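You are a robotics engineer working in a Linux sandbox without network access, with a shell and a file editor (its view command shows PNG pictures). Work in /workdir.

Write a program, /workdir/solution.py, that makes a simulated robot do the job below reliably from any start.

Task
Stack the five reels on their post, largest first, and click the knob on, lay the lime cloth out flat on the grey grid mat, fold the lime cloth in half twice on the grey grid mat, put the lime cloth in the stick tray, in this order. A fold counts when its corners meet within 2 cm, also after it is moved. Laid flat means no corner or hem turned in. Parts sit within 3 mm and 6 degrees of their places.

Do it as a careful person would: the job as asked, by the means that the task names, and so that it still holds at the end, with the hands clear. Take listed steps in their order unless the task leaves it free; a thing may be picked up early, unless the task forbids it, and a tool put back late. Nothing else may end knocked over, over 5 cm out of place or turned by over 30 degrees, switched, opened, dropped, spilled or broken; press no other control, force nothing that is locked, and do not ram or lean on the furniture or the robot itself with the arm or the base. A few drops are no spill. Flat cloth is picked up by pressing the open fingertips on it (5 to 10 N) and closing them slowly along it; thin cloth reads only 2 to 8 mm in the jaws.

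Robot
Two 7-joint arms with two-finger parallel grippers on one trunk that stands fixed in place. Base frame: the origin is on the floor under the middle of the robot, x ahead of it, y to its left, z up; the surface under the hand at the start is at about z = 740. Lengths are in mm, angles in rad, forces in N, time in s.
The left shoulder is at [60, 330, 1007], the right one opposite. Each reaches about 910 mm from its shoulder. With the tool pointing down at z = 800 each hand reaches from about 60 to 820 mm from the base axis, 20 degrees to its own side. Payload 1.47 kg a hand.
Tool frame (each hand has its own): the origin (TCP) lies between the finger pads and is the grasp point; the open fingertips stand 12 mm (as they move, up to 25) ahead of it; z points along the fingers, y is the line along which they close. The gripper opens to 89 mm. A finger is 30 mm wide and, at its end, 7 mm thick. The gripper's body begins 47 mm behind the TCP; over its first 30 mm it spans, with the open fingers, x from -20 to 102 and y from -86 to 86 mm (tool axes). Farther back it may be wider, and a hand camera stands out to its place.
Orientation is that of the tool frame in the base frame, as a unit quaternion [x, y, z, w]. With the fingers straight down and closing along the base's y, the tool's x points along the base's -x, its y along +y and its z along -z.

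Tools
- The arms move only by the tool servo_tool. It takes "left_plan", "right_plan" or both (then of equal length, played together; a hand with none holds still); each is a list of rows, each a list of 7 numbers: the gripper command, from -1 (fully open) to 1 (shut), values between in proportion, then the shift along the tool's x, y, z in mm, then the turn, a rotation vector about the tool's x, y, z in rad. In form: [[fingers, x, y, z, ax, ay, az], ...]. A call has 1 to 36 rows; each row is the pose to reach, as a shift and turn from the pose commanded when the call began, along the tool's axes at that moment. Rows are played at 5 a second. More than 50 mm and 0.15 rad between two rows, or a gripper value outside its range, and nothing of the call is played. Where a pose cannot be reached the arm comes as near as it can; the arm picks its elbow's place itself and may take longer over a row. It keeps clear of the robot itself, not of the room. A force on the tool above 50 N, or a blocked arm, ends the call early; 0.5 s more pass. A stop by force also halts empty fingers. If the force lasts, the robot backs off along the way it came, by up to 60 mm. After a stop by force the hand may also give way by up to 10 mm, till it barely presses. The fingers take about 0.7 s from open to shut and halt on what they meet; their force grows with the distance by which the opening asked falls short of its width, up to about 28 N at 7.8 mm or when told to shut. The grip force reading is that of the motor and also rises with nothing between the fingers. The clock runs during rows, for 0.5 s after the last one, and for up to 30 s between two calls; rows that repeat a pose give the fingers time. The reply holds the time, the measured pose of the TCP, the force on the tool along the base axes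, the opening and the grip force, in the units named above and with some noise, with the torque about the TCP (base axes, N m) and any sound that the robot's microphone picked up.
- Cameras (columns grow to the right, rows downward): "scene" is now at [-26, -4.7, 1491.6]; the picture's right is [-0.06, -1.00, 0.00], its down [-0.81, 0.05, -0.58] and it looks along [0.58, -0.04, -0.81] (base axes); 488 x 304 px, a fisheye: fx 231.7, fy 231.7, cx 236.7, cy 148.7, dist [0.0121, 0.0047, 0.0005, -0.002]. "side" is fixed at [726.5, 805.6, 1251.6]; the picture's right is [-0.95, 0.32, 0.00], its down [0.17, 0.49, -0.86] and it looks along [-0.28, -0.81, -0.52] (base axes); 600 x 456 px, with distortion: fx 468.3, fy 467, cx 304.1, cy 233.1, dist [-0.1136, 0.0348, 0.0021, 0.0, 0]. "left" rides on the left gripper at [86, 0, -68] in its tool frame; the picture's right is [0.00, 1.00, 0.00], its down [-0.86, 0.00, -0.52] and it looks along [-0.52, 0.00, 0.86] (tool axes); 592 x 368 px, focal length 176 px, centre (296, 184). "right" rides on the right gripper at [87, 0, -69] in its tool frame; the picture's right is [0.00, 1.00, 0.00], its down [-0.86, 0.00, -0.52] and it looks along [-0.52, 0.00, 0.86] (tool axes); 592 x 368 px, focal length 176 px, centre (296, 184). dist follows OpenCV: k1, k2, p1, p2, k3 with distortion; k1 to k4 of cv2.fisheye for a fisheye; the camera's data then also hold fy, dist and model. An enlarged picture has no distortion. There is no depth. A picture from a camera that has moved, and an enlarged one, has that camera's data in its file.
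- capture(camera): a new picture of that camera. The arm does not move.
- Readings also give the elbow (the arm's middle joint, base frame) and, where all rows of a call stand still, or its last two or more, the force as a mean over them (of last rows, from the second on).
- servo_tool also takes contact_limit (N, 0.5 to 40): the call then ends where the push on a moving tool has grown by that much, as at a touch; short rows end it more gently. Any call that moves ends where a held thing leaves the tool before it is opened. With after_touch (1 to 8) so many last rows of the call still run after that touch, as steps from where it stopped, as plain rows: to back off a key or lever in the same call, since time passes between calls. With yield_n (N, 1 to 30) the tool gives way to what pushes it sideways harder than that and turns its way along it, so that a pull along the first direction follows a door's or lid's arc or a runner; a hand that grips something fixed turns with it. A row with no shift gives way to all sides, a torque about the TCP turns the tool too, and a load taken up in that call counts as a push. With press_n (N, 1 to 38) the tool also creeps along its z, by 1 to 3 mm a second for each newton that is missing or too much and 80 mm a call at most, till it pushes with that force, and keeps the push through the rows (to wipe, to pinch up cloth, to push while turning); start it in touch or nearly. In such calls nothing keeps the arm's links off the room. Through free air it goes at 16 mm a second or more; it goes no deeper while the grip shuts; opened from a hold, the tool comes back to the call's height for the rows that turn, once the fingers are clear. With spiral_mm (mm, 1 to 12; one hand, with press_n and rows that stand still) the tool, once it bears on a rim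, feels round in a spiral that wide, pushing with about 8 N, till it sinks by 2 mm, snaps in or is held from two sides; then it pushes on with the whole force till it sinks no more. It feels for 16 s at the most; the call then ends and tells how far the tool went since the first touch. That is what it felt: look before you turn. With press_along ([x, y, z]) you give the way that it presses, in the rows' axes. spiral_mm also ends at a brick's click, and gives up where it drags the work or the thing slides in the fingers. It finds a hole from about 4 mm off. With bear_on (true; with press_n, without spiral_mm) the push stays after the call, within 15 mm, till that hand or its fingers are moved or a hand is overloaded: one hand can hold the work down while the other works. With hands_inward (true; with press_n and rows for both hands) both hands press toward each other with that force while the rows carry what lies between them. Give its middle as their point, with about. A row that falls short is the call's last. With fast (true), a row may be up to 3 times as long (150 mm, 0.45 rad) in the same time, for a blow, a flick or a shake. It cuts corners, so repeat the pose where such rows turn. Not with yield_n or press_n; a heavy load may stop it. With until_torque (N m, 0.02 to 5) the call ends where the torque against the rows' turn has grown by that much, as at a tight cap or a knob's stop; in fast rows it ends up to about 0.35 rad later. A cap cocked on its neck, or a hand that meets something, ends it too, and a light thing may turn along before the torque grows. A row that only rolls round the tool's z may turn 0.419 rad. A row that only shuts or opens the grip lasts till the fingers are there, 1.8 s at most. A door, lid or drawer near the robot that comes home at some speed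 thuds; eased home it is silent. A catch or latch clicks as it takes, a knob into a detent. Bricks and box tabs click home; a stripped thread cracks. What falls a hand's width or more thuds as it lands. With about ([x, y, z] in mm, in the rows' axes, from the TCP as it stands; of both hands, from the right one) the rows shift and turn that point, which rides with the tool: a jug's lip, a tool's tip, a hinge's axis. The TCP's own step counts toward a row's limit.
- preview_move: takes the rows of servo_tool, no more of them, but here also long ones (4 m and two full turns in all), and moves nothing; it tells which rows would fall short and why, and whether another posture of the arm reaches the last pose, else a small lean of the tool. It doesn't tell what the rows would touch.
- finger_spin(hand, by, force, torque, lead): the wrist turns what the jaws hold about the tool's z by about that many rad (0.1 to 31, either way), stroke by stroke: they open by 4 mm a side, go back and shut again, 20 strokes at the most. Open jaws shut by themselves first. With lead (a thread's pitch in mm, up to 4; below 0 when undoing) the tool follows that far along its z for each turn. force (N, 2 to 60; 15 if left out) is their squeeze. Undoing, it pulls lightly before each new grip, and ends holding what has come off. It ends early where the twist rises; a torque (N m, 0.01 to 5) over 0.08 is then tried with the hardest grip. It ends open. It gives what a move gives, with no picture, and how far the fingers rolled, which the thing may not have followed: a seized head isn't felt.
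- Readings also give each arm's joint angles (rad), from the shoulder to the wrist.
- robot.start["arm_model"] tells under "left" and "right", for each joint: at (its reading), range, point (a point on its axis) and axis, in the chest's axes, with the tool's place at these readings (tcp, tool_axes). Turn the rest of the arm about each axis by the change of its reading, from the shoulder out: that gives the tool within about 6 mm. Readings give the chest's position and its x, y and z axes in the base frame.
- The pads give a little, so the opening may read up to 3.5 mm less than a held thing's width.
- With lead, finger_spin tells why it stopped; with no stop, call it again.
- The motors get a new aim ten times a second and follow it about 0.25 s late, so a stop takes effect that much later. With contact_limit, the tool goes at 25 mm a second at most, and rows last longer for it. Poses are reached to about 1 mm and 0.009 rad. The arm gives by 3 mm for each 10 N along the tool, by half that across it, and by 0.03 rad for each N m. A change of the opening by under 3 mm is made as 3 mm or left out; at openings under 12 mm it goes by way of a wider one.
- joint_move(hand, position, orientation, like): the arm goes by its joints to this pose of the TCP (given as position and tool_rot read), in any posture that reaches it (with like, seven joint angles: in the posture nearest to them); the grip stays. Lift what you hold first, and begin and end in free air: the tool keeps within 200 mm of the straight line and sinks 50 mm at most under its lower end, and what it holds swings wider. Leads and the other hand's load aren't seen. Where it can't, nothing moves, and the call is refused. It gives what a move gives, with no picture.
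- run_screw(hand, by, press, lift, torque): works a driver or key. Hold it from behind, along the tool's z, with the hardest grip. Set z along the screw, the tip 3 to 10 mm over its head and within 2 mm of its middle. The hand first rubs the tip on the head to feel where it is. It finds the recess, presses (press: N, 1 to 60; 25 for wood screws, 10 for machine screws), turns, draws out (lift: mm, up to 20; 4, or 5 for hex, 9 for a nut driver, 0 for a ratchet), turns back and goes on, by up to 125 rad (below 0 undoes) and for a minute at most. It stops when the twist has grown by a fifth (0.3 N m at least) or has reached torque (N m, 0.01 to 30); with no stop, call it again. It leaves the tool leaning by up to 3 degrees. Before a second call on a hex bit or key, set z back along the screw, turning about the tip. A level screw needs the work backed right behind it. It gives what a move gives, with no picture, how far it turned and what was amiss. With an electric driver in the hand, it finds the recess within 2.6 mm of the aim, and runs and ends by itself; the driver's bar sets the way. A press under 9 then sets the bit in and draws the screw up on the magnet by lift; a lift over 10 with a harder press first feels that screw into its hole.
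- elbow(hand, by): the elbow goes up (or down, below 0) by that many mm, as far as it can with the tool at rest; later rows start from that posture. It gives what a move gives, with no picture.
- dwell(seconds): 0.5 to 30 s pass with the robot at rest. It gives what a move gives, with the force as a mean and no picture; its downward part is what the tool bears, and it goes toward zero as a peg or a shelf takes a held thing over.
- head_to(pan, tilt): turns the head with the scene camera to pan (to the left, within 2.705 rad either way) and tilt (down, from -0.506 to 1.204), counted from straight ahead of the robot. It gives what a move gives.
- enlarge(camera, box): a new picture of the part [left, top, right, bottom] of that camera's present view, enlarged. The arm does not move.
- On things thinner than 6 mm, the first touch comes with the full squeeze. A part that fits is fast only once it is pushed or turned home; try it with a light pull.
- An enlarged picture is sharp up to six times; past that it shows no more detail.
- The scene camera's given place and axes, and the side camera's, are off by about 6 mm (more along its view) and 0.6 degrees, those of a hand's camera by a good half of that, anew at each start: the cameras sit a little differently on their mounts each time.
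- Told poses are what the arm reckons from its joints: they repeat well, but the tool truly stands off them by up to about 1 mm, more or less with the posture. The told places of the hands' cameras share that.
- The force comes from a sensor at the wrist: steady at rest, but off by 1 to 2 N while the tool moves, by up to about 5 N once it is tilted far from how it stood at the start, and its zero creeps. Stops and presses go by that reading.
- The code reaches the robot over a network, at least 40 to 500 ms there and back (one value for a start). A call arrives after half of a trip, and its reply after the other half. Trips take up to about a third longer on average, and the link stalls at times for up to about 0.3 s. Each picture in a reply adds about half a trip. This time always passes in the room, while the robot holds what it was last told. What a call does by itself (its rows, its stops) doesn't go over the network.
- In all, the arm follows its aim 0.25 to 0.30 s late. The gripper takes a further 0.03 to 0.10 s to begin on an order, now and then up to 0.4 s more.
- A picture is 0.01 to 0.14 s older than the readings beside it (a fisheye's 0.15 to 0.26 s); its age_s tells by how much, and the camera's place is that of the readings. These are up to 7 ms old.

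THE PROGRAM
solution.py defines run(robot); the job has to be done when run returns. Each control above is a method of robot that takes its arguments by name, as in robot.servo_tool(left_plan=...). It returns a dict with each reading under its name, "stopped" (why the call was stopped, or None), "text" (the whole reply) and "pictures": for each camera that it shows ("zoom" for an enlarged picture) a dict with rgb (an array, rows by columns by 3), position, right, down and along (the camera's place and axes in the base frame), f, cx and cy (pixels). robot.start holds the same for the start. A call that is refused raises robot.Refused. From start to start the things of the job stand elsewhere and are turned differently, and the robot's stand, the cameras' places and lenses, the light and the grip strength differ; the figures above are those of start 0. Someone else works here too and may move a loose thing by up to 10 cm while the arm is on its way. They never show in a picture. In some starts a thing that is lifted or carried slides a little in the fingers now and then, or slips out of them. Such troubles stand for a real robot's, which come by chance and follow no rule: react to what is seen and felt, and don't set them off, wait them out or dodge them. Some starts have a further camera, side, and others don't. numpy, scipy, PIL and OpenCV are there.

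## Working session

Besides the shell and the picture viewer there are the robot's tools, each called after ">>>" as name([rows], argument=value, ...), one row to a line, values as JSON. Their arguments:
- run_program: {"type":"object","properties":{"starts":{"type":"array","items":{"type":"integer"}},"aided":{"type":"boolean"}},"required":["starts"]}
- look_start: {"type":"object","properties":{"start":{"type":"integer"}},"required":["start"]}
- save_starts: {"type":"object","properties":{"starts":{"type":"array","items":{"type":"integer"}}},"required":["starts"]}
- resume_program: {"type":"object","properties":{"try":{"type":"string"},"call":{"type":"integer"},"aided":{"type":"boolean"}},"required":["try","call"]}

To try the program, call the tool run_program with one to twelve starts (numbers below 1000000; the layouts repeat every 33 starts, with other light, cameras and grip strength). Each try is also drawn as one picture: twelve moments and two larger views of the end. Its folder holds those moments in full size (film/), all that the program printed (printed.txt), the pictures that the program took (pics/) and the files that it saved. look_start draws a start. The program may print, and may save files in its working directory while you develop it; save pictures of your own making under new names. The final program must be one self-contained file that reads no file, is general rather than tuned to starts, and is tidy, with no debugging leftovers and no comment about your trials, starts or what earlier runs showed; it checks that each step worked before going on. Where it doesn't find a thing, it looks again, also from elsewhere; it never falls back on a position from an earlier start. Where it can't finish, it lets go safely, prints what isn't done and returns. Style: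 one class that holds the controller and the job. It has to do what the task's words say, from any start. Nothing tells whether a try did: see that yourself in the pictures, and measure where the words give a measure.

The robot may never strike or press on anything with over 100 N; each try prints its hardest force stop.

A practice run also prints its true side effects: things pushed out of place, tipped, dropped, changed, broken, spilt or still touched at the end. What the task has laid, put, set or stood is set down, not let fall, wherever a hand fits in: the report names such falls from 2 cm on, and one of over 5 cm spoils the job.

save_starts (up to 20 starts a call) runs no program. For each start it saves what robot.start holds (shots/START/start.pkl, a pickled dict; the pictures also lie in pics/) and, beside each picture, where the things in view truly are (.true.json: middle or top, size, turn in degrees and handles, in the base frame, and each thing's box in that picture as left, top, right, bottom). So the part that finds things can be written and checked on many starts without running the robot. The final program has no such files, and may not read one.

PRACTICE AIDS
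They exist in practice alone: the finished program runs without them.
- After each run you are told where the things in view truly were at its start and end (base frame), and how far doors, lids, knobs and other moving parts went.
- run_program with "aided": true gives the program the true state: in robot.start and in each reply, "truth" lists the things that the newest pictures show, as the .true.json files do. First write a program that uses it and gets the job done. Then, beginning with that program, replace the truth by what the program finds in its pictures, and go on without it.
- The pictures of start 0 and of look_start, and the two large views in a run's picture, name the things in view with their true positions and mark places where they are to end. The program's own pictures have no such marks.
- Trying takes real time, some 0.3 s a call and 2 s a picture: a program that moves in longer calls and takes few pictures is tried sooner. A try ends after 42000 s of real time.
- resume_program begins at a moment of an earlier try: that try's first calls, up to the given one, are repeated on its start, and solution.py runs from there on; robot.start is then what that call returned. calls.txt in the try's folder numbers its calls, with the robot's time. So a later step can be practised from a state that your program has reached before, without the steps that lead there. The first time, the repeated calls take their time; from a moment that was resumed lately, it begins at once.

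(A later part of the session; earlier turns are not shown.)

```bash
cd /workdir && cat dev/core.py dev/ctl.py
```

```text
"""Stack the reels, click the knob on, fold the lime cloth twice and put it in the tray."""
import cv2
import numpy as np
from scipy import ndimage
from scipy.optimize import least_squares
from scipy.spatial.transform import Rotation

HANDS = ('left', 'right')
SHOULDER = {'left': np.array([60., 330., 1007.]), 'right': np.array([60., -330., 1007.])}
X, Y, Z = np.eye(3)
TABLE = 740.
MAT = TABLE + 2
MAT_SIDE, TRAY_SIDE, CLOTH_SIDE = 372., 230., 302.
REEL_HEIGHT, KNOB_HEIGHT, KNOB_RADIUS = 16., 20., 12.
BASE_RADIUS, BASE_TOP, ROD_TOP = 40., TABLE + 14, TABLE + 108
TRAVEL = ROD_TOP + 70
OPEN = 89.
WRIST, ARM_REACH = 247., 638.
rad = np.radians


class Failed(Exception):
    """A step could not be done."""


def vec(*values):
    return np.array(values, float)


def at(point, z):
    return vec(point[0], point[1], z)


def norm(v):
    return float(np.linalg.norm(v))


def unit(v):
    return v / np.linalg.norm(v)


def heading(v):
    return float(np.arctan2(v[1], v[0]))


def along(angle):
    return vec(np.cos(angle), np.sin(angle), 0)


def wrap(angle):
    return (angle + np.pi) % (2 * np.pi) - np.pi


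def turn(axis, angle):
    return cv2.Rodrigues(np.asarray(axis, float) * float(angle))[0]


def frame(azimuth, tilt=0.):
    """Tool axes with the camera toward the azimuth and the fingers tilted that way from straight down."""
    c, s, ct, st = np.cos(azimuth), np.sin(azimuth), np.cos(tilt), np.sin(tilt)
    return np.array([[ct * c, s, st * c], [ct * s, -c, st * s], [st, 0, -ct]])


def finger_length(width):
    """How far the fingertips stand ahead of the TCP at this opening."""
    return float(np.sqrt(55 ** 2 - (width / 2 - 9.035) ** 2) - 30.04)


def stretch(hand, tcp, axes):
    """Distance that the arm has to span for this pose."""
    wrist = tcp - WRIST * axes[:, 2] - SHOULDER[hand]
    ahead = wrist @ axes[:, 2]
    return float(np.hypot(ahead, norm(wrist - ahead * axes[:, 2]) - 76))


def hand_spheres(width):
    """The gripper, its camera and the wrist as spheres (x, y, z, radius) in the tool frame."""
    tip, half = finger_length(width), width / 2
    spheres = [(86, 0, -68, 20), (65, 0, -100, 10), (-35, 0, -100, 22)]
    spheres += [(0, 0, z, 50) for z in (-125, -165, -205, -245)]
    for side in (-1, 1):
        spheres += [(x, side * (half + 4), tip - 4, 5) for x in (-11, 0, 11)]
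        spheres += [(x, side * (half + 7), tip - back, 8) for x in (-8, 8) for back in (16, 30, 44)]
        spheres += [(0, side * (half + 24), -45, 18), (0, side * 12, -70, 22), (0, side * 32, -85, 26)]
    return np.array(spheres, float)


def forward_kinematics(model, joints):
    """Tool pose, joint axes and points on them, in the chest's frame."""
    rotation, shift, axes, points = np.eye(3), np.zeros(3), [], []
    for axis, point, change in zip(np.array(model['axis']), np.array(model['point']), joints - model['at']):
        axes.append(rotation @ axis)
        points.append(rotation @ point + shift)
        step = turn(unit(axis), change)
        shift = rotation @ (point - step @ point) + shift
        rotation = rotation @ step
    return rotation @ model['tcp'] + shift, rotation @ np.array(model['tool_axes']).T, np.array(axes), np.array(points)


def project(picture, points):
    """Pixel columns and rows of base-frame points."""
    local = (np.asarray(points, float) - picture['position']) @ picture['axes']
    x, y, z = local[..., 0], local[..., 1], local[..., 2]
    if picture.get('model') == 'fisheye':
        radius = np.hypot(x, y) + 1e-9
        angle = np.arctan2(radius, z)
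        scale = angle * np.polyval([*picture['dist'][::-1], 1], angle ** 2) / radius
    else:
        scale = 1 / np.maximum(z, 1e-3)
    return picture['cx'] + picture['f'] * x * scale, picture['cy'] + picture['f'] * y * scale


def onto_plane(origin, points, z):
    """Where the rays from the origin through the points meet the height z."""
    rays = np.asarray(points, float) - origin
    return origin + rays * ((z - origin[2]) / rays[..., 2])[..., None]


def sample(picture, points):
    """Colours at a two-dimensional array of base-frame points; NaN outside the picture."""
    u, v = project(picture, points)
    return cv2.remap(picture['rgb'].astype(np.float32), u.astype(np.float32), v.astype(np.float32),
                     cv2.INTER_LINEAR, borderValue=(np.nan,) * 3)


class Job:
    def __init__(self, robot):
        self.robot = robot
        self.state = robot.start
        self.model = robot.start['arm_model']
        self.chest = np.array(robot.start['chest position'])
        self.opening = {hand: OPEN for hand in HANDS}
        self.mount = {hand: np.zeros(6) for hand in HANDS}
        self.parked = set()
        self.post = self.mat = self.tray = None
        self.parts = []
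        self.clutter = []
        self.stacked = 0

    # ---- arms

    def call(self, name, **arguments):
        reply = getattr(self.robot, name)(**arguments)
        if 'left_position' in reply:
            self.state = reply
        return reply

    def tcp(self, hand):
        return np.array(self.state[hand + '_position'], float)

    def axes(self, hand):
        return Rotation.from_quat(self.state[hand + '_tool_rot']).as_matrix()

    def width(self, hand):
        return self.state[hand + '_grip_width']

    def tip(self, hand):
        return self.tcp(hand) + self.axes(hand)[:, 2] * finger_length(self.opening[hand])

    def play(self, paths, **options):
        """Plays equally long lists of (TCP, axes, opening); returns why it was stopped, if it was."""
        self.parked -= set(paths)
        for first in range(0, len(next(iter(paths.values()))), 36):
            plans = {}
            for hand, path in paths.items():
                origin, axes, rows = self.tcp(hand), self.axes(hand), path[first:first + 36]
                plans[hand + '_plan'] = [
                    [float(np.clip(1 - 2 * width / OPEN, -1, 1)), *((point - origin) @ axes).tolist(),
                     *Rotation.from_matrix(axes.T @ goal).as_rotvec().tolist()] for point, goal, width in rows]
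                self.opening[hand] = rows[-1][2]
            stopped = self.call('servo_tool', **plans, **options)['stopped']
            if stopped:
                return stopped
        return None

    def move(self, routes, step=30., **options):
        """Leads the fingertips of one or both hands along lists of (point, axes)."""
        now = {hand: (self.tip(hand), self.axes(hand)) for hand in routes}
        paths = {hand: [] for hand in routes}
        for goals in zip(*routes.values()):
            goals = dict(zip(routes, goals))
            turns = {hand: Rotation.from_matrix(now[hand][1].T @ goals[hand][1]).as_rotvec() for hand in routes}
            count = 1 + int(max(max(norm(goals[h][0] - now[h][0]) / step, norm(turns[h]) / .11) for h in routes))
            for hand, path in paths.items():
                width = self.opening[hand]
                for share in np.arange(1, count + 1) / count:
                    axes = now[hand][1] @ turn(turns[hand], share)
                    point = now[hand][0] + (goals[hand][0] - now[hand][0]) * share
                    path.append((point - axes[:, 2] * finger_length(width), axes, width))
            now = goals
        return self.play(paths, **options)

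    def go(self, hand, point, axes=None, step=30., **options):
        return self.move({hand: [(point, self.axes(hand) if axes is None else axes)]}, step, **options)

    def grip(self, widths, rows=1, **options):
        """Sets the openings with the arms standing still."""
        return self.play({hand: [(self.tcp(hand), self.axes(hand), width)] * rows
                          for hand, width in widths.items()}, **options)

    def posture(self, hand, point, axes):
        """Joint angles with the elbow up that put the fingertips at the point, or None."""
        tcp = point - axes[:, 2] * finger_length(self.opening[hand])
        if stretch(hand, tcp, axes) > ARM_REACH:
            return None
        model, side = self.model[hand], 1 if hand == 'right' else -1
        outward = heading(tcp - WRIST * axes[:, 2] - SHOULDER[hand])
        roll = wrap(outward - np.arctan2(axes[0, 1], -axes[1, 1]))
        joints = vec(side * outward, .4, 0, 1.8, 0, .9, side * roll)
        low, high = np.array(model['range']).T + [[.08], [-.08]]
        low[3] = .45
        for _ in range(40):
            place, rotation, joint_axes, points = forward_kinematics(model, joints)
            error = np.r_[(tcp - self.chest - place) / 300, Rotation.from_matrix(axes @ rotation.T).as_rotvec()]
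            if norm(error) < 2e-3:
                return joints
            jacobian = np.vstack([np.cross(joint_axes, place - points).T / 300, joint_axes.T])
            jacobian[:, 2] = 0
            change = jacobian.T @ np.linalg.solve(jacobian @ jacobian.T + 1e-3 * np.eye(6), error)
            joints = np.clip(joints + change * min(1, .4 / np.abs(change).max()), low, high)
        return None

    def within_reach(self, hand, point, axes):
        """The point, drawn toward the shoulder as far as the arm's length asks for."""
        inward = unit(at(SHOULDER[hand] - point, 0))
        while stretch(hand, point - axes[:, 2] * finger_length(self.opening[hand]), axes) > ARM_REACH - 4:
            point = point + 3 * inward
        return point

    def rise(self, *hands):
        """Lifts the hands to where they pass over everything."""
        routes = {}
        for hand in hands:
            tip, axes = self.tip(hand), self.axes(hand)
            if tip[2] < TRAVEL - 15:
                routes[hand] = [(self.within_reach(hand, at(tip, z), axes), axes)
                                for z in (min(tip[2] + 45, TRAVEL), TRAVEL)]
        if routes:
            self.move(routes)

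    def swing(self, hand, point, axes):
        """Goes over everything to the point, or to above it, and arrives in a known posture."""
        self.rise(hand)
        point = self.within_reach(hand, at(point, max(point[2], TRAVEL)), axes)
        joints = self.posture(hand, point, axes)
        if joints is None:
            raise Failed('the %s arm has no posture for a pose' % hand)
        tcp = point - axes[:, 2] * finger_length(self.opening[hand])
        self.parked.discard(hand)
        self.call('joint_move', hand=hand, position=tcp.tolist(),
                  orientation=Rotation.from_matrix(axes).as_quat().tolist(), like=joints.tolist())

    def fly(self, hand, point, axes):
        self.swing(hand, point, axes)
        if point[2] < TRAVEL:
            self.go(hand, self.within_reach(hand, point, axes), axes)

    def park(self, *hands):
        """Takes the hands to the sides, out of each other's way and out of the head's view."""
        self.rise(*hands)
        for hand in set(hands) - self.parked:
            outward = rad(65 if hand == 'left' else -65)
            self.swing(hand, at(SHOULDER[hand] + 330 * along(outward), 1040), frame(outward))
            self.parked.add(hand)

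    def use(self, hand):
        self.park(*(other for other in HANDS if other != hand))

    def obstacles(self, skip=None):
        """Everything that stands on the table as upright cylinders (x, y, radius, top)."""
        cylinders = [(*part['place'][:2], part['radius'], TABLE + part['height'])
                     for part in self.parts if part is not skip]
        if skip is not self.post:
            cylinders += [(*self.post[:2], BASE_RADIUS, BASE_TOP), (*self.post[:2], KNOB_RADIUS, ROD_TOP + 12),
                          (*self.post[:2], 29, BASE_TOP + self.stacked * REEL_HEIGHT)]
        centre, yaw = self.tray
        for side in yaw + np.arange(4) * np.pi / 2:
            for offset in np.linspace(-110, 110, 19):
                cylinders.append((*(centre + 110 * along(side) + offset * along(side + np.pi / 2))[:2], 7, TABLE + 24))
        return np.array(cylinders + self.clutter)

    def clearance(self, point, axes, width, cylinders):
        """Least distance from the hand, with its fingertips at the point, to the cylinders and the wall."""
        spheres = hand_spheres(width)
        centres = point + (spheres[:, :3] - Z * finger_length(width)) @ axes.T
        beside = np.linalg.norm(centres[:, None, :2] - cylinders[:, :2], axis=2) - cylinders[:, 2]
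        above = centres[:, None, 2] - cylinders[:, 3]
        gaps = np.hypot(np.maximum(beside, 0), np.maximum(above, 0)) - spheres[:, 3:]
        return min(gaps.min(), (self.mat[0] + 305 - centres[:, 0] - spheres[:, 3]).min())

    # ---- cameras

    def corrected(self, camera, picture):
        """The picture with its axes as a matrix and, for a hand's camera, with the calibrated mount."""
        picture = dict(picture, position=np.array(picture['position'], float),
                       axes=np.array([picture['right'], picture['down'], picture['along']], float).T)
        if camera in HANDS:
            tool, mount = self.axes(camera), self.mount[camera]
            picture['position'] += tool @ mount[:3]
            picture['axes'] = turn(tool @ mount[3:], 1) @ picture['axes']
        return picture

    def look(self, camera, point, radius):
        """An enlarged picture of the disc with this radius round the point."""
        if camera == 'scene':
            view = self.head_view
        else:
            view, tool = dict(self.hand_view[camera]), self.axes(camera)
            view.update(position=self.tcp(camera) + tool @ view['position'], axes=tool @ view['axes'])
        u, v = project(view, [point + radius * along(angle) for angle in np.arange(12) * np.pi / 6])
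        rows, columns = view['rgb'].shape[:2]
        box = np.clip([u.min(), v.min(), u.max(), v.max()], 0, [columns - 12, rows - 12, columns, rows])
        box[2:] = np.maximum(box[2:], box[:2] + 12)
        reply = self.call('enlarge', camera=camera, box=[int(round(edge)) for edge in box])
        return self.corrected(camera, reply['pictures']['zoom'])

    def note_hand_cameras(self):
        """Keeps where each hand's camera is told to sit in its tool frame."""
        self.hand_view = {}
        for hand in HANDS:
            view, tool = self.corrected(hand, self.call('capture', camera=hand)['pictures'][hand]), self.axes(hand)
            self.hand_view[hand] = dict(view, position=(view['position'] - self.tcp(hand)) @ tool,
                                        axes=tool.T @ view['axes'])

    def turn_head(self, pan, tilt):
        self.call('head_to', pan=pan, tilt=tilt)
        self.call('dwell', seconds=.5)
        self.head_view = self.corrected('scene', self.call('capture', camera='scene')['pictures']['scene'])
```

```bash
cd /workdir && cat dev/e21.py
```

```text
import pickle, time
np.set_printoptions(precision=1, suppress=True, linewidth=200)
class Dev(Job):
    T = {}; shots = []
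    def call(self, name, **k):
        r = super().call(name, **k)
        for t in r.get('truth', []): self.T[t['name'] + ('_top' if 'top' in t else '')] = t
        if r.get('stopped'): print('  stop:', name, r['stopped'][:80])
        if 'out of reach' in r['text']: print('  SHORT', name)
        return r
    def keep(self, tag, cam, pic):
        self.shots.append(dict(tag=tag, cam=cam, pic=pic, T=dict(self.T), tcp=self.tcp(cam) if cam in HANDS else None, tool=self.axes(cam) if cam in HANDS else None))
    def plan_grasp(self, part):
        cyl = self.obstacles(part); best = []
        for hand in HANDS:
            for tilt in rad([30, 38, 46]):
                for az in rad(np.arange(-180, 180, 15)):
                    R = frame(az, tilt); tip = self.grasp_tip(part['place'], az, tilt)
                    s = stretch(hand, tip - R[:, 2] * 22, R)
                    if s > ARM_REACH - 3: continue
                    c = min(self.clearance(tip + Z * dz, R, 2 * part['radius'] + 16, cyl) for dz in (0, 50))
                    off = abs(wrap(az - heading(tip - SHOULDER[hand])))
                    best.append((min(c, 12) * 3 - off * 6 - (tilt - rad(30)) * 30 - max(s - 520, 0) * .04, hand, az, tilt, c))
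        for _, hand, az, tilt, c in sorted(best, reverse=True):
            if self.posture(hand, self.grasp_tip(part['place'], az, tilt), frame(az, tilt)) is not None: return hand, az, tilt, c
    def grasp_tip(self, place, az, tilt):
        return at(place, TABLE + 3.5) - along(az) * 7 + frame(az, tilt)[:, 0] * 15
    def plan_place(self, hand, tilt):
        out = heading(self.post - SHOULDER[hand]); cyl = self.obstacles(self.post)
        for d in rad([0, 20, -20, 40, -40, 60, -60, 80, -80, 100, -100]):
            R = frame(out + d, tilt)
            if all(self.posture(hand, at(self.post, z) - along(out + d) * back, R) is not None for z, back in ((765, 0), (TRAVEL, 60))) and self.clearance(at(self.post, 765), R, 70, cyl) > 5: return out + d
def run(robot):
    j = Dev(robot); t0 = time.time()
    for t in robot.start['truth']: j.T[t['name'] + ('_top' if 'top' in t else '')] = t
    j.note_hand_cameras(); j.park(*HANDS); j.turn_head(-.15, .9)
    j.keep('head', 'scene', j.head_view)
    for x in (420, 790):
        for y in (-520, -130, 260): j.keep('survey', 'scene', j.look('scene', vec(x, y, 750), 260))
    T = j.T
    j.post = vec(*T['ribbon post']['centre']); j.mat = vec(*T['grey grid mat_top']['top']); j.tray = (vec(*T['stick tray']['centre']), rad(T['stick tray']['yaw']))
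    names = [c + ' satin reel' for c in ('purple', 'orange', 'red', 'teal', 'pink')] + ['post knob']
    j.parts = [dict(name=n, place=vec(*T[n]['centre']), radius=T[n]['size'][0] / 2, height=T[n]['size'][2]) for n in names]
    for hand in HANDS:
        j.use(hand); out = heading(j.post - SHOULDER[hand]); j.grip({hand: 0})
        first = True
        for z, d, dx in ((880, -80, 0), (880, 0, 0), (880, 80, 0), (990, 80, 0), (990, -80, 0), (900, 0, -90)):
            R = frame(out + rad(d)); p = j.within_reach(hand, at(j.post, z) + along(out) * dx, R)
            j.fly(hand, p, R) if first else j.go(hand, p, R)
            first = False
            j.keep('cal', hand, j.look(hand, at(j.post, BASE_TOP), 65))
    print('cal done', round(time.time() - t0), j.state['clock'])
    for part in list(j.parts):
        hand, az, tilt, c = j.plan_grasp(part); R = frame(az, tilt); top = TABLE + part['height']; knob = part['height'] == 20
        j.use(hand); j.grip({hand: 2 * part['radius'] + 16})
        j.fly(hand, j.grasp_tip(part['place'], az, tilt) + Z * 50, R)
        j.keep('part ' + part['name'], hand, j.look(hand, at(part['place'], top), 55))
        moved = vec(*T[part['name']]['centre']) - part['place']
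        if norm(moved) > 3: print('MOVED', moved); part['place'] += moved; j.go(hand, j.grasp_tip(part['place'], az, tilt) + Z * 50, R)
        j.go(hand, j.grasp_tip(part['place'], az, tilt), R, step=15, contact_limit=6)
        j.grip({hand: 0}); w = j.width(hand)
        held = (at(part['place'], top) - j.tcp(hand)) @ j.axes(hand)
        j.parts.remove(part)
        pa = j.plan_place(hand, tilt); R = frame(pa, tilt)
        def tip_for(p): return p - R @ held + R[:, 2] * finger_length(0)
        j.fly(hand, tip_for(at(j.post, ROD_TOP + part['height'] + 25)) - along(pa) * 60, R)
        j.keep('held ' + part['name'], hand, j.look(hand, j.tcp(hand) + j.axes(hand) @ held, 40))
        e = vec(*T[part['name']]['centre']) + Z * part['height'] / 2 - j.tcp(hand) - j.axes(hand) @ held
        j.keep('post', hand, j.look(hand, at(j.post, BASE_TOP), 65))
        j.post = vec(*T['ribbon post']['centre'])
        j.move({hand: [(tip_for(at(j.post, ROD_TOP + part['height'] + 15)), R), (tip_for(at(j.post, ROD_TOP + part['height'] + 5)), R)]})
        seat = BASE_TOP + j.stacked * REEL_HEIGHT + part['height']
        j.go(hand, tip_for(at(j.post, seat - 3)), R, step=5, contact_limit=6)
        z = (j.tcp(hand) + j.axes(hand) @ held)[2]
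        print(part['name'][:6], hand, np.degrees([az, tilt, pa]), 'clear %.0f' % c, 'w', w, j.width(hand), 'err', e, 'top-seat %.1f' % (z - seat), j.state[hand + '_ft_force'], np.array(j.state[hand + '_joint angles']))
        if knob:
            for f in (15, 25):
                j.grip({hand: 0}, 8, press_n=f, press_along=(-Z @ j.axes(hand)).tolist())
                print(f, (j.tcp(hand) + j.axes(hand) @ held)[2], j.width(hand), [l for l in j.state['text'].split('\n') if 'sound' in l or 'click' in l], [k for k in j.state if not k.startswith(('left', 'right'))])
        j.grip({hand: 2 * part['radius'] + 16})
        j.go(hand, j.tip(hand) - along(pa) * 30 + Z * 12); j.rise(hand); j.stacked += 1
    j.park(*HANDS)
    j.keep('done', 'scene', j.look('scene', at(j.post, 800), 110))
    print([(T[n]['centre'], T[n]['tilt']) for n in names], round(time.time() - t0))
    pickle.dump(j.shots, open('shots.pkl', 'wb'))
```

```bash
cd /workdir && cat dev/base.py dev/e19.py dev/e20.py; cat mont.py; nproc; free -g
```

```text
import time, pickle, os
import numpy as np
import cv2
from scipy.spatial.transform import Rotation as Rot
from PIL import Image
np.set_printoptions(precision=1, suppress=True, linewidth=200)
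SH = {'left': np.array([60., 330, 1007]), 'right': np.array([60., -330, 1007])}
def frame(az, tilt=0.):
    c, s, ct, st = np.cos(az), np.sin(az), np.cos(tilt), np.sin(tilt)
    return np.array([[ct * c, s, st * c], [ct * s, -c, st * s], [st, 0, -ct]])
def tip(w): return 12 + np.sqrt(55 ** 2 - (35.465 - (89 - w) / 2) ** 2) - 42.04
def wrap(a): return (a + np.pi) % (2 * np.pi) - np.pi
def A(*v): return np.array(v, float)
rad = np.radians
class B:
    def __init__(s, robot):
        s.r = robot; s.last = robot.start; s.w = {h: robot.start[h + '_grip_width'] for h in SH}; s.n = 0
        for h in SH:
            if s.w[h] < 10: s.w[h] = 0
        s.T = {}; s.tr(robot.start)
    def tr(s, r):
        for t in r.get('truth', []): s.T[t['name'] + ('_top' if 'top' in t else '')] = t
    def call(s, name, **k):
        r = getattr(s.r, name)(**k)
        if 'left_position' in r: s.last = r
        s.tr(r)
        return r
    def p(s, h): return np.array(s.last[h + '_position'])
    def R(s, h): return Rot.from_quat(s.last[h + '_tool_rot']).as_matrix()
    def F(s, h): return np.array(s.last[h + '_ft_force'])
    def azt(s, h):
        R = s.R(h); az = np.arctan2(R[0, 1], -R[1, 1])
        return az, np.arctan2(R[0, 2] * np.cos(az) + R[1, 2] * np.sin(az), -R[2, 2])
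    def play(s, paths, **k):
        n = max(len(v) for v in paths.values())
        for i0 in range(0, n, 36):
            plan = {}
            for h, pa in paths.items():
                pa = pa + [pa[-1]] * (n - len(pa))
                p0, R0 = s.p(h), s.R(h)
                plan[h + '_plan'] = [[float(np.clip(1 - w / 44.5, -1, 1))] + [float(v) for v in R0.T @ (p - p0)] + [float(v) for v in Rot.from_matrix(R0.T @ R).as_rotvec()] for p, R, w in pa[i0:i0 + 36]]
                s.w[h] = pa[i0:i0 + 36][-1][2]
            r = s.call('servo_tool', **plan, **k)
            if r['stopped']: print('STOP', r['stopped'][:70]); break
        return r
    def line(s, h, p, az=None, tilt=None, w=None, step=40, n=None):
        p0 = s.p(h); a0, t0 = s.azt(h); p = np.array(p, float)
        az = a0 if az is None else az; tilt = t0 if tilt is None else tilt; w = s.w[h] if w is None else w
        radial = lambda q: np.arctan2(*(q - SH[h])[1::-1])
        sg = 1 if h == 'right' else -1
        rel = lambda a, q: wrap(a - radial(q) - sg * .4) + sg * .4 + radial(q)
        a0, az = rel(a0, p0), rel(az, p)
        n = n or int(max(np.linalg.norm(p - p0) / step, np.hypot(az - a0, tilt - t0) / .13)) + 1
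        return [(p0 + (p - p0) * u, frame(a0 + (az - a0) * u, t0 + (tilt - t0) * u), w) for u in np.arange(1, n + 1) / n]
    def go(s, h, p, az=None, tilt=None, w=None, step=40, **k):
        pa = s.line(h, p, az, tilt, w, step)
        for i in range(0, len(pa), 20):
            r = s.play({h: pa[i:i + 20]}, **k)
            if r['stopped']: return r
        e = np.linalg.norm(s.p(h) - p)
        if e > 8: print('short', h, e)
        return r
    def go2(s, pl, pr, step=30, **k):
        n = int(max(np.linalg.norm(s.p('left') - pl), np.linalg.norm(s.p('right') - pr)) / step) + 1
        return s.play({'left': s.line('left', pl, n=n), 'right': s.line('right', pr, n=n)}, **k)
    def grip(s, ws, n=1, **k):
        return s.play({h: [(s.p(h), s.R(h), s.w[h] + (w - s.w[h]) * (i + 1) / n) for i in range(n)] for h, w in ws.items()}, **k)
    def look(s, cam, P, size, name=None):
        c = s.r.start['pictures'].get(cam) if cam == 'side' else None
        if c is None: c = s.call('capture', camera=cam)['pictures'][cam]
        d = np.array(P, float) - c['position']
        x, y, z = d @ c['right'], d @ c['down'], d @ c['along']
        k = 1 / z
        if c.get('model') == 'fisheye': k = np.arctan2(np.hypot(x, y), z) / np.hypot(x, y)
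        u, v, half = c['cx'] + c['f'] * x * k, c['cy'] + c['f'] * y * k, c['f'] * size / 2 / np.linalg.norm(d)
        H, W = c['rgb'].shape[:2]
        z = s.call('enlarge', camera=cam, box=[int(max(u - half, 0)), int(max(v - half * .7, 0)), int(min(u + half, W)), int(min(v + half * .7, H))])['pictures']['zoom']
        s.n += 1
        Image.fromarray(z['rgb']).save(f'v{s.n:02d}_{name}.png')
        return z
    def snap(s, cam, name):
        c = s.call('capture', camera=cam)['pictures'][cam]; s.n += 1
        Image.fromarray(c['rgb']).save(f'v{s.n:02d}_{name}.png')
        return c
    def cloth(s, msg=''):
        t = s.T['lime cloth']; print(msg, 'cloth', np.array(t['own_corners']).astype(int).tolist(), t['top_z'], t['lies_open'], 't', s.last['clock'])
        return np.array(t['own_corners'])
    def st(s, h, msg=''):
        print(msg, h, s.p(h), 'F', s.F(h), 'w', s.last[h + '_grip_width'], s.last[h + '_grip_force'])
def rot(axis, a): return Rot.from_rotvec(np.array(axis, float) * a).as_matrix()
def seg(p0, R0, p1, R1, w, n):
    rv = Rot.from_matrix(R0.T @ R1).as_rotvec()
    return [(p0 + (p1 - p0) * u, R0 @ Rot.from_rotvec(rv * u).as_matrix(), w) for u in np.arange(1, n + 1) / n]
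def tips(b, T, step=12, **k):
    """T: hand -> list of (tip point, R)"""
    cur = {h: (b.p(h) + b.R(h)[:, 2] * tip(b.w[h]), b.R(h)) for h in T}
    paths = {h: [] for h in T}
    for i in range(len(next(iter(T.values())))):
        n = int(max(max(np.linalg.norm(T[h][i][0] - cur[h][0]) / step, Rot.from_matrix(cur[h][1].T @ T[h][i][1]).magnitude() / .1) for h in T)) + 1
        for h in T:
            paths[h] += [(p - R[:, 2] * tip(w), R, w) for p, R, w in seg(*cur[h], *T[h][i], b.w[h], n)]
            cur[h] = T[h][i]
    r = b.play(paths, **k)
    for h in T:
        e = b.p(h) - paths[h][-1][0]
        if np.linalg.norm(e) > 8: print('off', h, e)
    return r
def pinch(b, G, f=7, zs=743, n=4):
    """G: hand -> (xy, az, w)"""
    for h, (xy, az, w) in G.items():
        b.go(h, [xy[0], xy[1], max(870, b.p(h)[2])], az, 0, w)
        b.go(h, [xy[0], xy[1], zs + tip(w) + 2])
    b.grip({h: g[2] for h, g in G.items()}, 4, press_n=f)
    for h in G: b.st(h, 'press')
    b.play({h: [(b.p(h), b.R(h), q) for q in list(np.linspace(g[2], 14, n + 1)[1:]) + [0, 0]] for h, g in G.items()}, press_n=f)
    for h in G: b.st(h, 'shut')
def truth(b, msg=''):
    b.call('capture', camera='side'); return b.cloth(msg)
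def gaps(b, msg=''):
    b.call('capture', camera='side'); t = b.T['lime cloth']; C = np.array(t['own_corners'])
    print(msg, C.astype(int).tolist(), 'maxgap %.0f' % max(np.linalg.norm(p - q) for p in C for q in C), 'top', t['top_z'], t['lies_open'])
    return C
def fk(m, q):
    R = np.eye(3); t = np.zeros(3); ax = []; pt = []
    for a, p, d in zip(m['axis'], m['point'], np.array(q) - m['at']):
        a = np.array(a) / np.linalg.norm(a); p = np.array(p)
        ax.append(R @ a); pt.append(R @ p + t)
        Q = cv2.Rodrigues(a * d)[0]
        t = R @ (p - Q @ p) + t; R = R @ Q
    return R @ m['tcp'] + t + [0, 0, 1007], R @ np.array(m['tool_axes']).T, np.array(ax), np.array(pt) + [0, 0, 1007]
def ik(m, h, p, R):
    sg = 1 if h == 'right' else -1
    w = p - 247 * R[:, 2] - SH[h]; az = np.arctan2(w[1], w[0])
    q = np.array([sg * az, .4, 0, 1.8, 0, .9, sg * wrap(np.arctan2(R[0, 1], -R[1, 1]) - az) * -1])
    lo, hi = np.array(m['range']).T
    for i in range(80):
        pc, Rc, ax, pt = fk(m, q)
        e = np.r_[(p - pc) / 300, Rot.from_matrix(R @ Rc.T).as_rotvec()]
        J = np.vstack([np.cross(ax, pc - pt).T / 300, ax.T]); J[:, 2] = 0
        dq = J.T @ np.linalg.solve(J @ J.T + 1e-3 * np.eye(6), e)
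        q = np.clip(q + dq * min(1, .4 / max(np.abs(dq).max(), 1e-9)), lo, hi); q[3] = max(q[3], .45)
        if np.linalg.norm(e) < 1e-3: return q
    return None
def jm(b, h, p, R):
    m = b.__dict__.setdefault('model', None) or pickle.load(open('/workdir/shots/0/start.pkl', 'rb'))['arm_model']; b.model = m
    q = ik(m[h], h, np.array(p, float), R); t0 = time.time(); c0 = b.last['clock']
    r = b.call('joint_move', hand=h, position=[float(v) for v in p], orientation=[float(v) for v in Rot.from_matrix(R).as_quat()], like=[float(v) for v in q])
    if getattr(b, 'verbose', 0): print('jm', h, np.round(q, 2).tolist(), r[h + '_joint angles'], b.p(h) - p, r['stopped'], '%.1f %.1f' % (time.time() - t0, r['clock'] - c0))
def reach(h, p, R):
    d = p - 247 * R[:, 2] - SH[h]; a = d @ R[:, 2]
    return np.hypot(a, np.linalg.norm(d - a * R[:, 2]) - 76)
Z = A(0, 0, 1)
def P3(p, z): return A(p[0], p[1], z)
def axes(C):
    ex = C[3] + C[2] - C[0] - C[1]; ex[2] = 0; ex /= np.linalg.norm(ex)
    return ex, A(-ex[1], ex[0], 0), np.arctan2(ex[1], ex[0])
def low(R): return abs(R[2, 0]) * 15
def pinch2(b, G, W, f=7, n=4, zs=744):
    """G: hand -> (point, R)"""
    for h, (p, R) in G.items():
        jm(b, h, P3(p, zs + 60) - R[:, 2] * tip(W), R)
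    b.grip({h: W for h in G}, 1)
    tips(b, {h: [(P3(p, zs + 3 + low(R)), R)] for h, (p, R) in G.items()}, step=30)
    b.grip({h: W for h in G}, 4, press_n=f)
    for h in G: b.st(h, 'press')
    b.play({h: [(b.p(h), b.R(h), q) for q in list(np.linspace(W, 14, n + 1)[1:]) + [0, 0]] for h in G}, press_n=f)
    b.call('dwell', seconds=.6)
    for h in G: b.st(h, 'shut')
def slide(b, h, c, a, stops, f=4, zs=747):
    jm(b, h, P3(c, 820), frame(a)); b.grip({h: 89}, 1)
    tips(b, {h: [(P3(c, zs), frame(a))]}, step=30)
    b.grip({h: 89}, 4, press_n=f)
    for g, ag in stops:
        p, R = b.p(h), b.R(h)
        n = int(max(np.linalg.norm((g - p)[:2]) / 12, Rot.from_matrix(R.T @ frame(ag)).magnitude() / .08)) + 2
        b.play({h: seg(p, R, P3(g, p[2]), frame(ag), 89, n)}, press_n=f)
    tips(b, {h: [(P3(g, 820), frame(ag))]}, step=30)
def lay(b, ex, ey, xh, H, lean):
    P = {h: b.p(h) + b.R(h)[:, 2] * tip(0) for h in SH}; R = {h: b.R(h) for h in SH}
    s0 = xh - (P['left'][0] + P['right'][0]) / 2
    def way(*pts): tips(b, {h: [(P[h] + ex * s + Z * z, rot(ey, rad(t)) @ R[h]) for s, z, t in pts] for h in SH})
    way((0, 60, 0), (-20, H + 20, 10), (s0 - 25, H + 20, 15))
    for h in SH: b.st(h, 'up')
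    b.look('side', (b.p('left') + b.p('right')) / 2 - Z * 90, 380, 'up'); gaps(b, 'up')
    way((s0 + 5, H - 15, 15), (s0 + 50, H - 60, 15), (s0 + H - 30, 30, lean), (s0 + H, 12, lean))
    b.grip({h: 24 for h in SH}, 1)
    tips(b, {h: [(b.p(h) + b.R(h)[:, 2] * tip(24) + Z * 70 - ex * 10, R[h])] for h in SH}, step=25)
    jm(b, 'left', A(400, 330, 1000), frame(0))
def start_no(b):
    p = b.T['ribbon post']['centre']
    for s in range(33):
        import json
        for cam in ('scene', 'side', 'left', 'right'):
            try: T = json.load(open(f'/workdir/shots/{s}/pics/000_{cam}.true.json'))['things']
            except OSError: continue
            if any(t['name'] == 'ribbon post' and np.linalg.norm(np.subtract(t['centre'], p)) < 2 for t in T): return s
def run(robot):
    b = B(robot); t0 = time.time()
    C = gaps(b); ex, ey, a = axes(C); mat = A(*b.T['grey grid mat_top']['top'])
    BL, BR, PITCH, OVER, W2 = PAR[start_no(b)]; print(BL, BR, PITCH, OVER, W2)
    jm(b, 'left', A(400, 330, 1000), frame(0))
    slide(b, 'right', C.mean(0), a, [(mat + A(-25, 20, 0), 0)])
    C = gaps(b, 'squared'); ex, ey, a = axes(C)
    P = {'left': (C[0] + C[3]) / 2 - ey * 28 + ex * BL, 'right': (C[1] + C[2]) / 2 + ey * 24 + ex * BR}
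    xh = mat[0] - 186 + 25
    lean = rot(ey, rad(15))
    for pitch in range(0, 40, 2):
        Rl = frame(a - np.pi / 2, rad(pitch))
        if reach('left', A(xh + 130, P['left'][1], 757) - (lean @ Rl)[:, 2] * 24, lean @ Rl) < 636: break
    R = {'left': Rl, 'right': frame(a - np.pi / 2)}
    pinch2(b, {h: (P[h], R[h]) for h in ('right', 'left')}, 40)
    lay(b, ex, ey, xh, 130, 15)
    C = gaps(b, 'fold1')
    ey = (C[0] + C[3] - C[1] - C[2]); ey[2] = 0; ey /= np.linalg.norm(ey); ex = A(ey[1], -ey[0], 0); a = np.arctan2(ex[1], ex[0])
    print('top longer by', (C[3] - C[0]) @ ex, (C[2] - C[1]) @ ex)
    goal = A(mat[0] - 25, min(mat[1] + 95, -20), 0)
    slide(b, 'right', C.mean(0) + ex * 72, a, [(mat, a), (mat, -np.pi / 2), (goal, -np.pi / 2)], zs=749)
    C = gaps(b, 'turned')
    ex = (C[0] + C[3] - C[1] - C[2]); ex[2] = 0; ex /= np.linalg.norm(ex); ey = A(-ex[1], ex[0], 0); a = np.arctan2(ex[1], ex[0])
    hem = (C[2] + C[3]) / 2 + ey * 6
    R = {'left': frame(a + np.pi / 2, rad(-PITCH)), 'right': frame(a - np.pi / 2, rad(-6))}
    P = {'left': hem - ey * (15 - OVER), 'right': C.mean(0) - ey * 130}
    jm(b, 'right', P3(P['right'], 850), R['right'])
    jm(b, 'left', P3(P['left'], 830), R['left']); b.grip({'left': 60}, 1)
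    b.look('left', hem, 100, 'hem')
    pinch2(b, {h: (P[h], R[h]) for h in ('right', 'left')}, W2, f=8, n=6)
    b.look('left', b.p('left') - Z * 15, 100, 'shut'); gaps(b, 'shut')
    lay(b, ex, ey, xh, 151 - W2 / 2, 15)
    jm(b, 'right', A(400, -330, 1000), frame(0))
    C = gaps(b, 'fold2')
    b.look('scene', C.mean(0) + A(75, -75, 0), 300, 'rel')
    print(time.time() - t0)
def run(robot):
    b = B(robot); t0 = time.time(); h = 'left'
    C = gaps(b); tray = A(765, 238, 744); mat = A(685, -105, 742)
    c = A(*b.T['lime cloth']['centre'])
    slide(b, h, c, -np.pi / 2 + rad(2), [(A(700, -15, 0), 0)], zs=755, f=3)
    C = gaps(b, 'turned'); c = A(*b.T['lime cloth']['centre']); print(c)
    b.look(h, c, 260, 'turned')
    E = P3(c, 742) + A(0, 76, 0)
    R = rot(A(1, 0, 0), rad(-ROLL)) @ frame(0, rad(4))
    W = D + OUT
    pinch2(b, {h: (E + A(0, OUT - W / 2, 0), R)}, W, f=7, zs=750)
    b.look(h, b.p(h) - Z * 15, 160, 'shut')
    P = b.p(h) + b.R(h)[:, 2] * tip(0)
    def way(*pts): tips(b, {h: [(A(x, y, z), rot(A(1, 0, 0), rad(-t)) @ frame(0, rad(8))) for x, y, z, t in pts]})
    way((P[0], P[1] + 10, 780, 15), (P[0] + 10, P[1] + 40, 742 + H, 30)); b.st(h, 'up')
    b.look('side', [720, 80, 780], 350, 'up'); gaps(b)
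    way((tray[0] - 8, tray[1] - 60, 742 + H, 30), (tray[0] - 8, tray[1], 742 + H * .7, 30))
    b.look('side', [750, 170, 780], 350, 'mid'); gaps(b)
    way((tray[0] - 8, tray[1] + 40, 775, 30), (tray[0] - 8, tray[1] + 68, 760, 30))
    b.grip({h: 24}, 1)
    tips(b, {h: [(b.p(h) + b.R(h)[:, 2] * (tip(24) - 80), b.R(h))]}, step=25)
    gaps(b, 'rel')
    b.look('side', tray, 350, 'rel')
    b.look(h, tray, 300, 'rel')
    print(time.time() - t0)
import sys,cv2,numpy as np
# mont.py out cols scale files...
out,cols,sc=sys.argv[1],int(sys.argv[2]),float(sys.argv[3])
ims=[]
for f in sys.argv[4:]:
    im=cv2.imread(f)
    if im is None: print('missing',f); continue
    im=cv2.resize(im,None,fx=sc,fy=sc,interpolation=cv2.INTER_AREA if sc<1 else cv2.INTER_CUBIC)
    t='/'.join(f.split('/')[1:])[-40:]
    cv2.putText(im,t,(3,12),0,.4,(0,0,0),3); cv2.putText(im,t,(3,12),0,.4,(255,255,255),1)
    ims.append(im)
H=max(i.shape[0] for i in ims);W=max(i.shape[1] for i in ims)
rows=(len(ims)+cols-1)//cols
M=np.zeros((rows*H,cols*W,3),np.uint8)
for k,i in enumerate(ims): M[k//cols*H:k//cols*H+i.shape[0],k%cols*W:k%cols*W+i.shape[1]]=i
cv2.imwrite(out,M)
2
               total        used        free      shared  buff/cache   available
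Mem:               3           0           3           0           0           3
Swap:              0           0           0
```

```bash
cd /workdir && python3 - <<'E'
import pickle, numpy as np, cv2
S=pickle.load(open('runs/034_start12/shots.pkl','rb'))
for i,s in enumerate(S): print(i,s['tag'],s['cam'],s['pic']['rgb'].shape,round(s['pic']['f']))
ims=[s['pic']['rgb'] for s in S if s['tag']=='survey']
m=np.vstack([np.hstack(ims[3:][::-1]),np.hstack(ims[:3][::-1])])
cv2.imwrite('pics/m.png',m[...,::-1])
print(S[0]['T'])
E
```

```text
0 head scene (304, 488, 3) 232
1 survey scene (488, 488, 3) 779
2 survey scene (488, 488, 3) 773
3 survey scene (488, 488, 3) 700
4 survey scene (488, 488, 3) 991
5 survey scene (488, 488, 3) 1008
6 survey scene (488, 488, 3) 940
7 cal left (368, 592, 3) 689
8 cal left (368, 592, 3) 696
9 cal left (368, 592, 3) 696
10 cal left (368, 592, 3) 925
11 cal left (368, 592, 3) 899
12 cal left (368, 592, 3) 502
13 cal right (368, 592, 3) 704
14 cal right (368, 592, 3) 689
15 cal right (368, 592, 3) 689
16 cal right (368, 592, 3) 912
17 cal right (368, 592, 3) 925
18 cal right (368, 592, 3) 487
19 part purple satin reel right (368, 592, 3) 535
20 held purple satin reel right (368, 592, 3) 514
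21 post right (368, 592, 3) 753
22 part orange satin reel left (368, 592, 3) 573
23 held orange satin reel left (368, 592, 3) 553
24 post left (368, 592, 3) 728
25 part red satin reel right (368, 592, 3) 563
26 held red satin reel right (368, 592, 3) 553
27 post right (368, 592, 3) 719
28 part teal satin reel left (368, 592, 3) 563
29 held teal satin reel left (368, 592, 3) 558
30 post left (368, 592, 3) 728
31 part pink satin reel right (368, 592, 3) 589
32 held pink satin reel right (368, 592, 3) 563
33 post right (368, 592, 3) 728
34 part post knob right (368, 592, 3) 558
35 held post knob right (368, 592, 3) 544
36 post right (368, 592, 3) 728
37 done scene (488, 488, 3) 1472
{'ribbon post': {'name': 'ribbon post', 'centre': [369.0, 263.0, 794.0], 'size': [80.0, 80.0, 108.0], 'yaw': -114.0, 'tilt': 0, 'foot_top_z': [740.0, 848.0]}, 'purple satin reel': {'name': 'purple satin reel', 'centre': [910.0, -260.0, 748.0], 'size': [58.0, 57.0, 16.0], 'yaw': 47.0, 'tilt': 0, 'foot_top_z': [740.0, 756.0]}, 'orange satin reel': {'name': 'orange satin reel', 'centre': [368.0, 34.0, 748.0], 'size': [51.0, 50.0, 16.0], 'yaw': 105.0, 'tilt': 0, 'foot_top_z': [740.0, 756.0]}, 'red satin reel': {'name': 'red satin reel', 'centre': [574.0, -345.0, 748.0], 'size': [44.0, 43.0, 16.0], 'yaw': 5.0, 'tilt': 0, 'foot_top_z': [740.0, 756.0]}, 'teal satin reel': {'name': 'teal satin reel', 'centre': [465.0, 340.0, 748.0], 'size': [37.0, 36.0, 16.0], 'yaw': 55.0, 'tilt': 0, 'foot_top_z': [740.0, 756.0]}, 'pink satin reel': {'name': 'pink satin reel', 'centre': [588.0, -447.0, 748.0], 'size': [30.0, 29.0, 16.0], 'yaw': -36.0, 'tilt': 0, 'foot_top_z': [740.0, 756.0]}, 'post knob': {'name': 'post knob', 'centre': [501.0, -344.0, 750.0], 'size': [24.0, 24.0, 20.0], 'yaw': 179.0, 'tilt': 0, 'foot_top_z':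 [740.0, 760.0]}, 'lime cloth': {'name': 'lime cloth', 'centre': [661.0, -49.0, 742.0], 'corners': [[448.0, 12.0, 743.0], [596.0, -252.0, 742.0], [862.0, -109.0, 741.0], [716.0, 154.0, 745.0]], 'top_z': 745.0, 'own_corners': [[448.0, 12.0, 743.0], [596.0, -252.0, 742.0], [862.0, -109.0, 741.0], [716.0, 154.0, 745.0]], 'lies_open': 1.0}, 'grey grid mat_top': {'name': 'grey grid mat', 'top': [635.0, -55.0, 742.0], 'size': [372.0, 372.0], 'yaw': 90.0}, 'stick tray_top': {'name': 'stick tray', 'top': [674.0, 273.0, 744.0], 'size': [208.0, 208.0], 'yaw': -92.0}, 'stick tray': {'name': 'stick tray', 'centre': [674.0, 273.0, 752.0], 'size': [230.0, 230.0, 24.0], 'yaw': -92.0, 'tilt': 0, 'foot_top_z': [740.0, 764.0]}, 'brown shipping carton right bottom flap': {'name': 'brown shipping carton right bottom flap', 'centre': [412.0, 785.0, 745.0], 'handles': [[377.0, 812.0, 744.0]], 'moves': 'turns', 'axis': [0.0, 1.0, -0.03], 'pivot': [455.0, 785.0, 745.0], 'now': -0.0, 'shut_open': [90.0, 0.0]}, 'red tape gun': {'name': 'red tape gun', 'centre': [466.0, 594.0, 769.0], 'size': [307.0, 125.0, 58.0], 'yaw': 10.0, 'tilt': 0, 'foot_top_z': [740.0, 798.0], 'handles': [[377.0, 561.0, 769.0]]}, 'brown shipping carton back bottom flap': {'name': 'brown shipping carton back bottom flap', 'centre': [408.0, 820.0, 752.0], 'handles': [[373.0, 781.0, 752.0]], 'moves': 'turns', 'axis': [0.0, -1.0, 0.0], 'pivot': [451.0, 820.0, 752.0], 'now': 0.0, 'shut_open': [90.0, 0.0]}}
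```

View /workdir/pics/m.png

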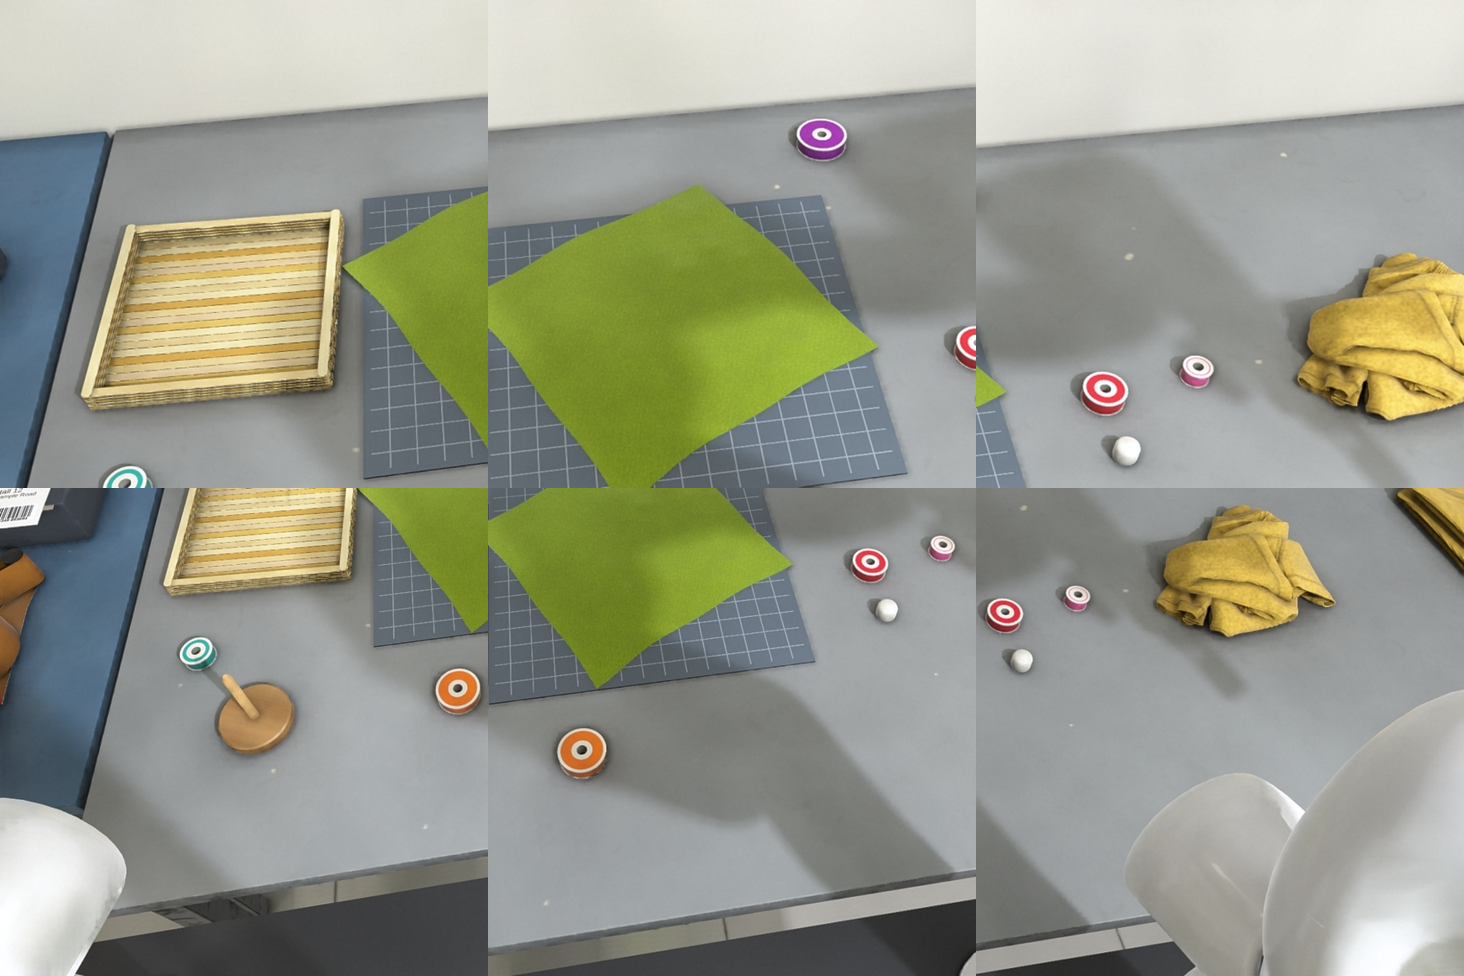

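```bash
cd /workdir && python3 - <<'E'
import pickle, numpy as np, cv2
S=pickle.load(open('runs/034_start12/shots.pkl','rb'))
ims=[cv2.resize(S[i]['pic']['rgb'],None,fx=.7,fy=.7,interpolation=cv2.INTER_AREA) for i in (7,10,12,19,20,21,25,26,27,31,32,33,34,35,36)]
m=np.vstack([np.hstack(ims[i:i+3]) for i in range(0,15,3)])
cv2.imwrite('pics/m.png',m[...,::-1])
E
```

```text
(no output)
```

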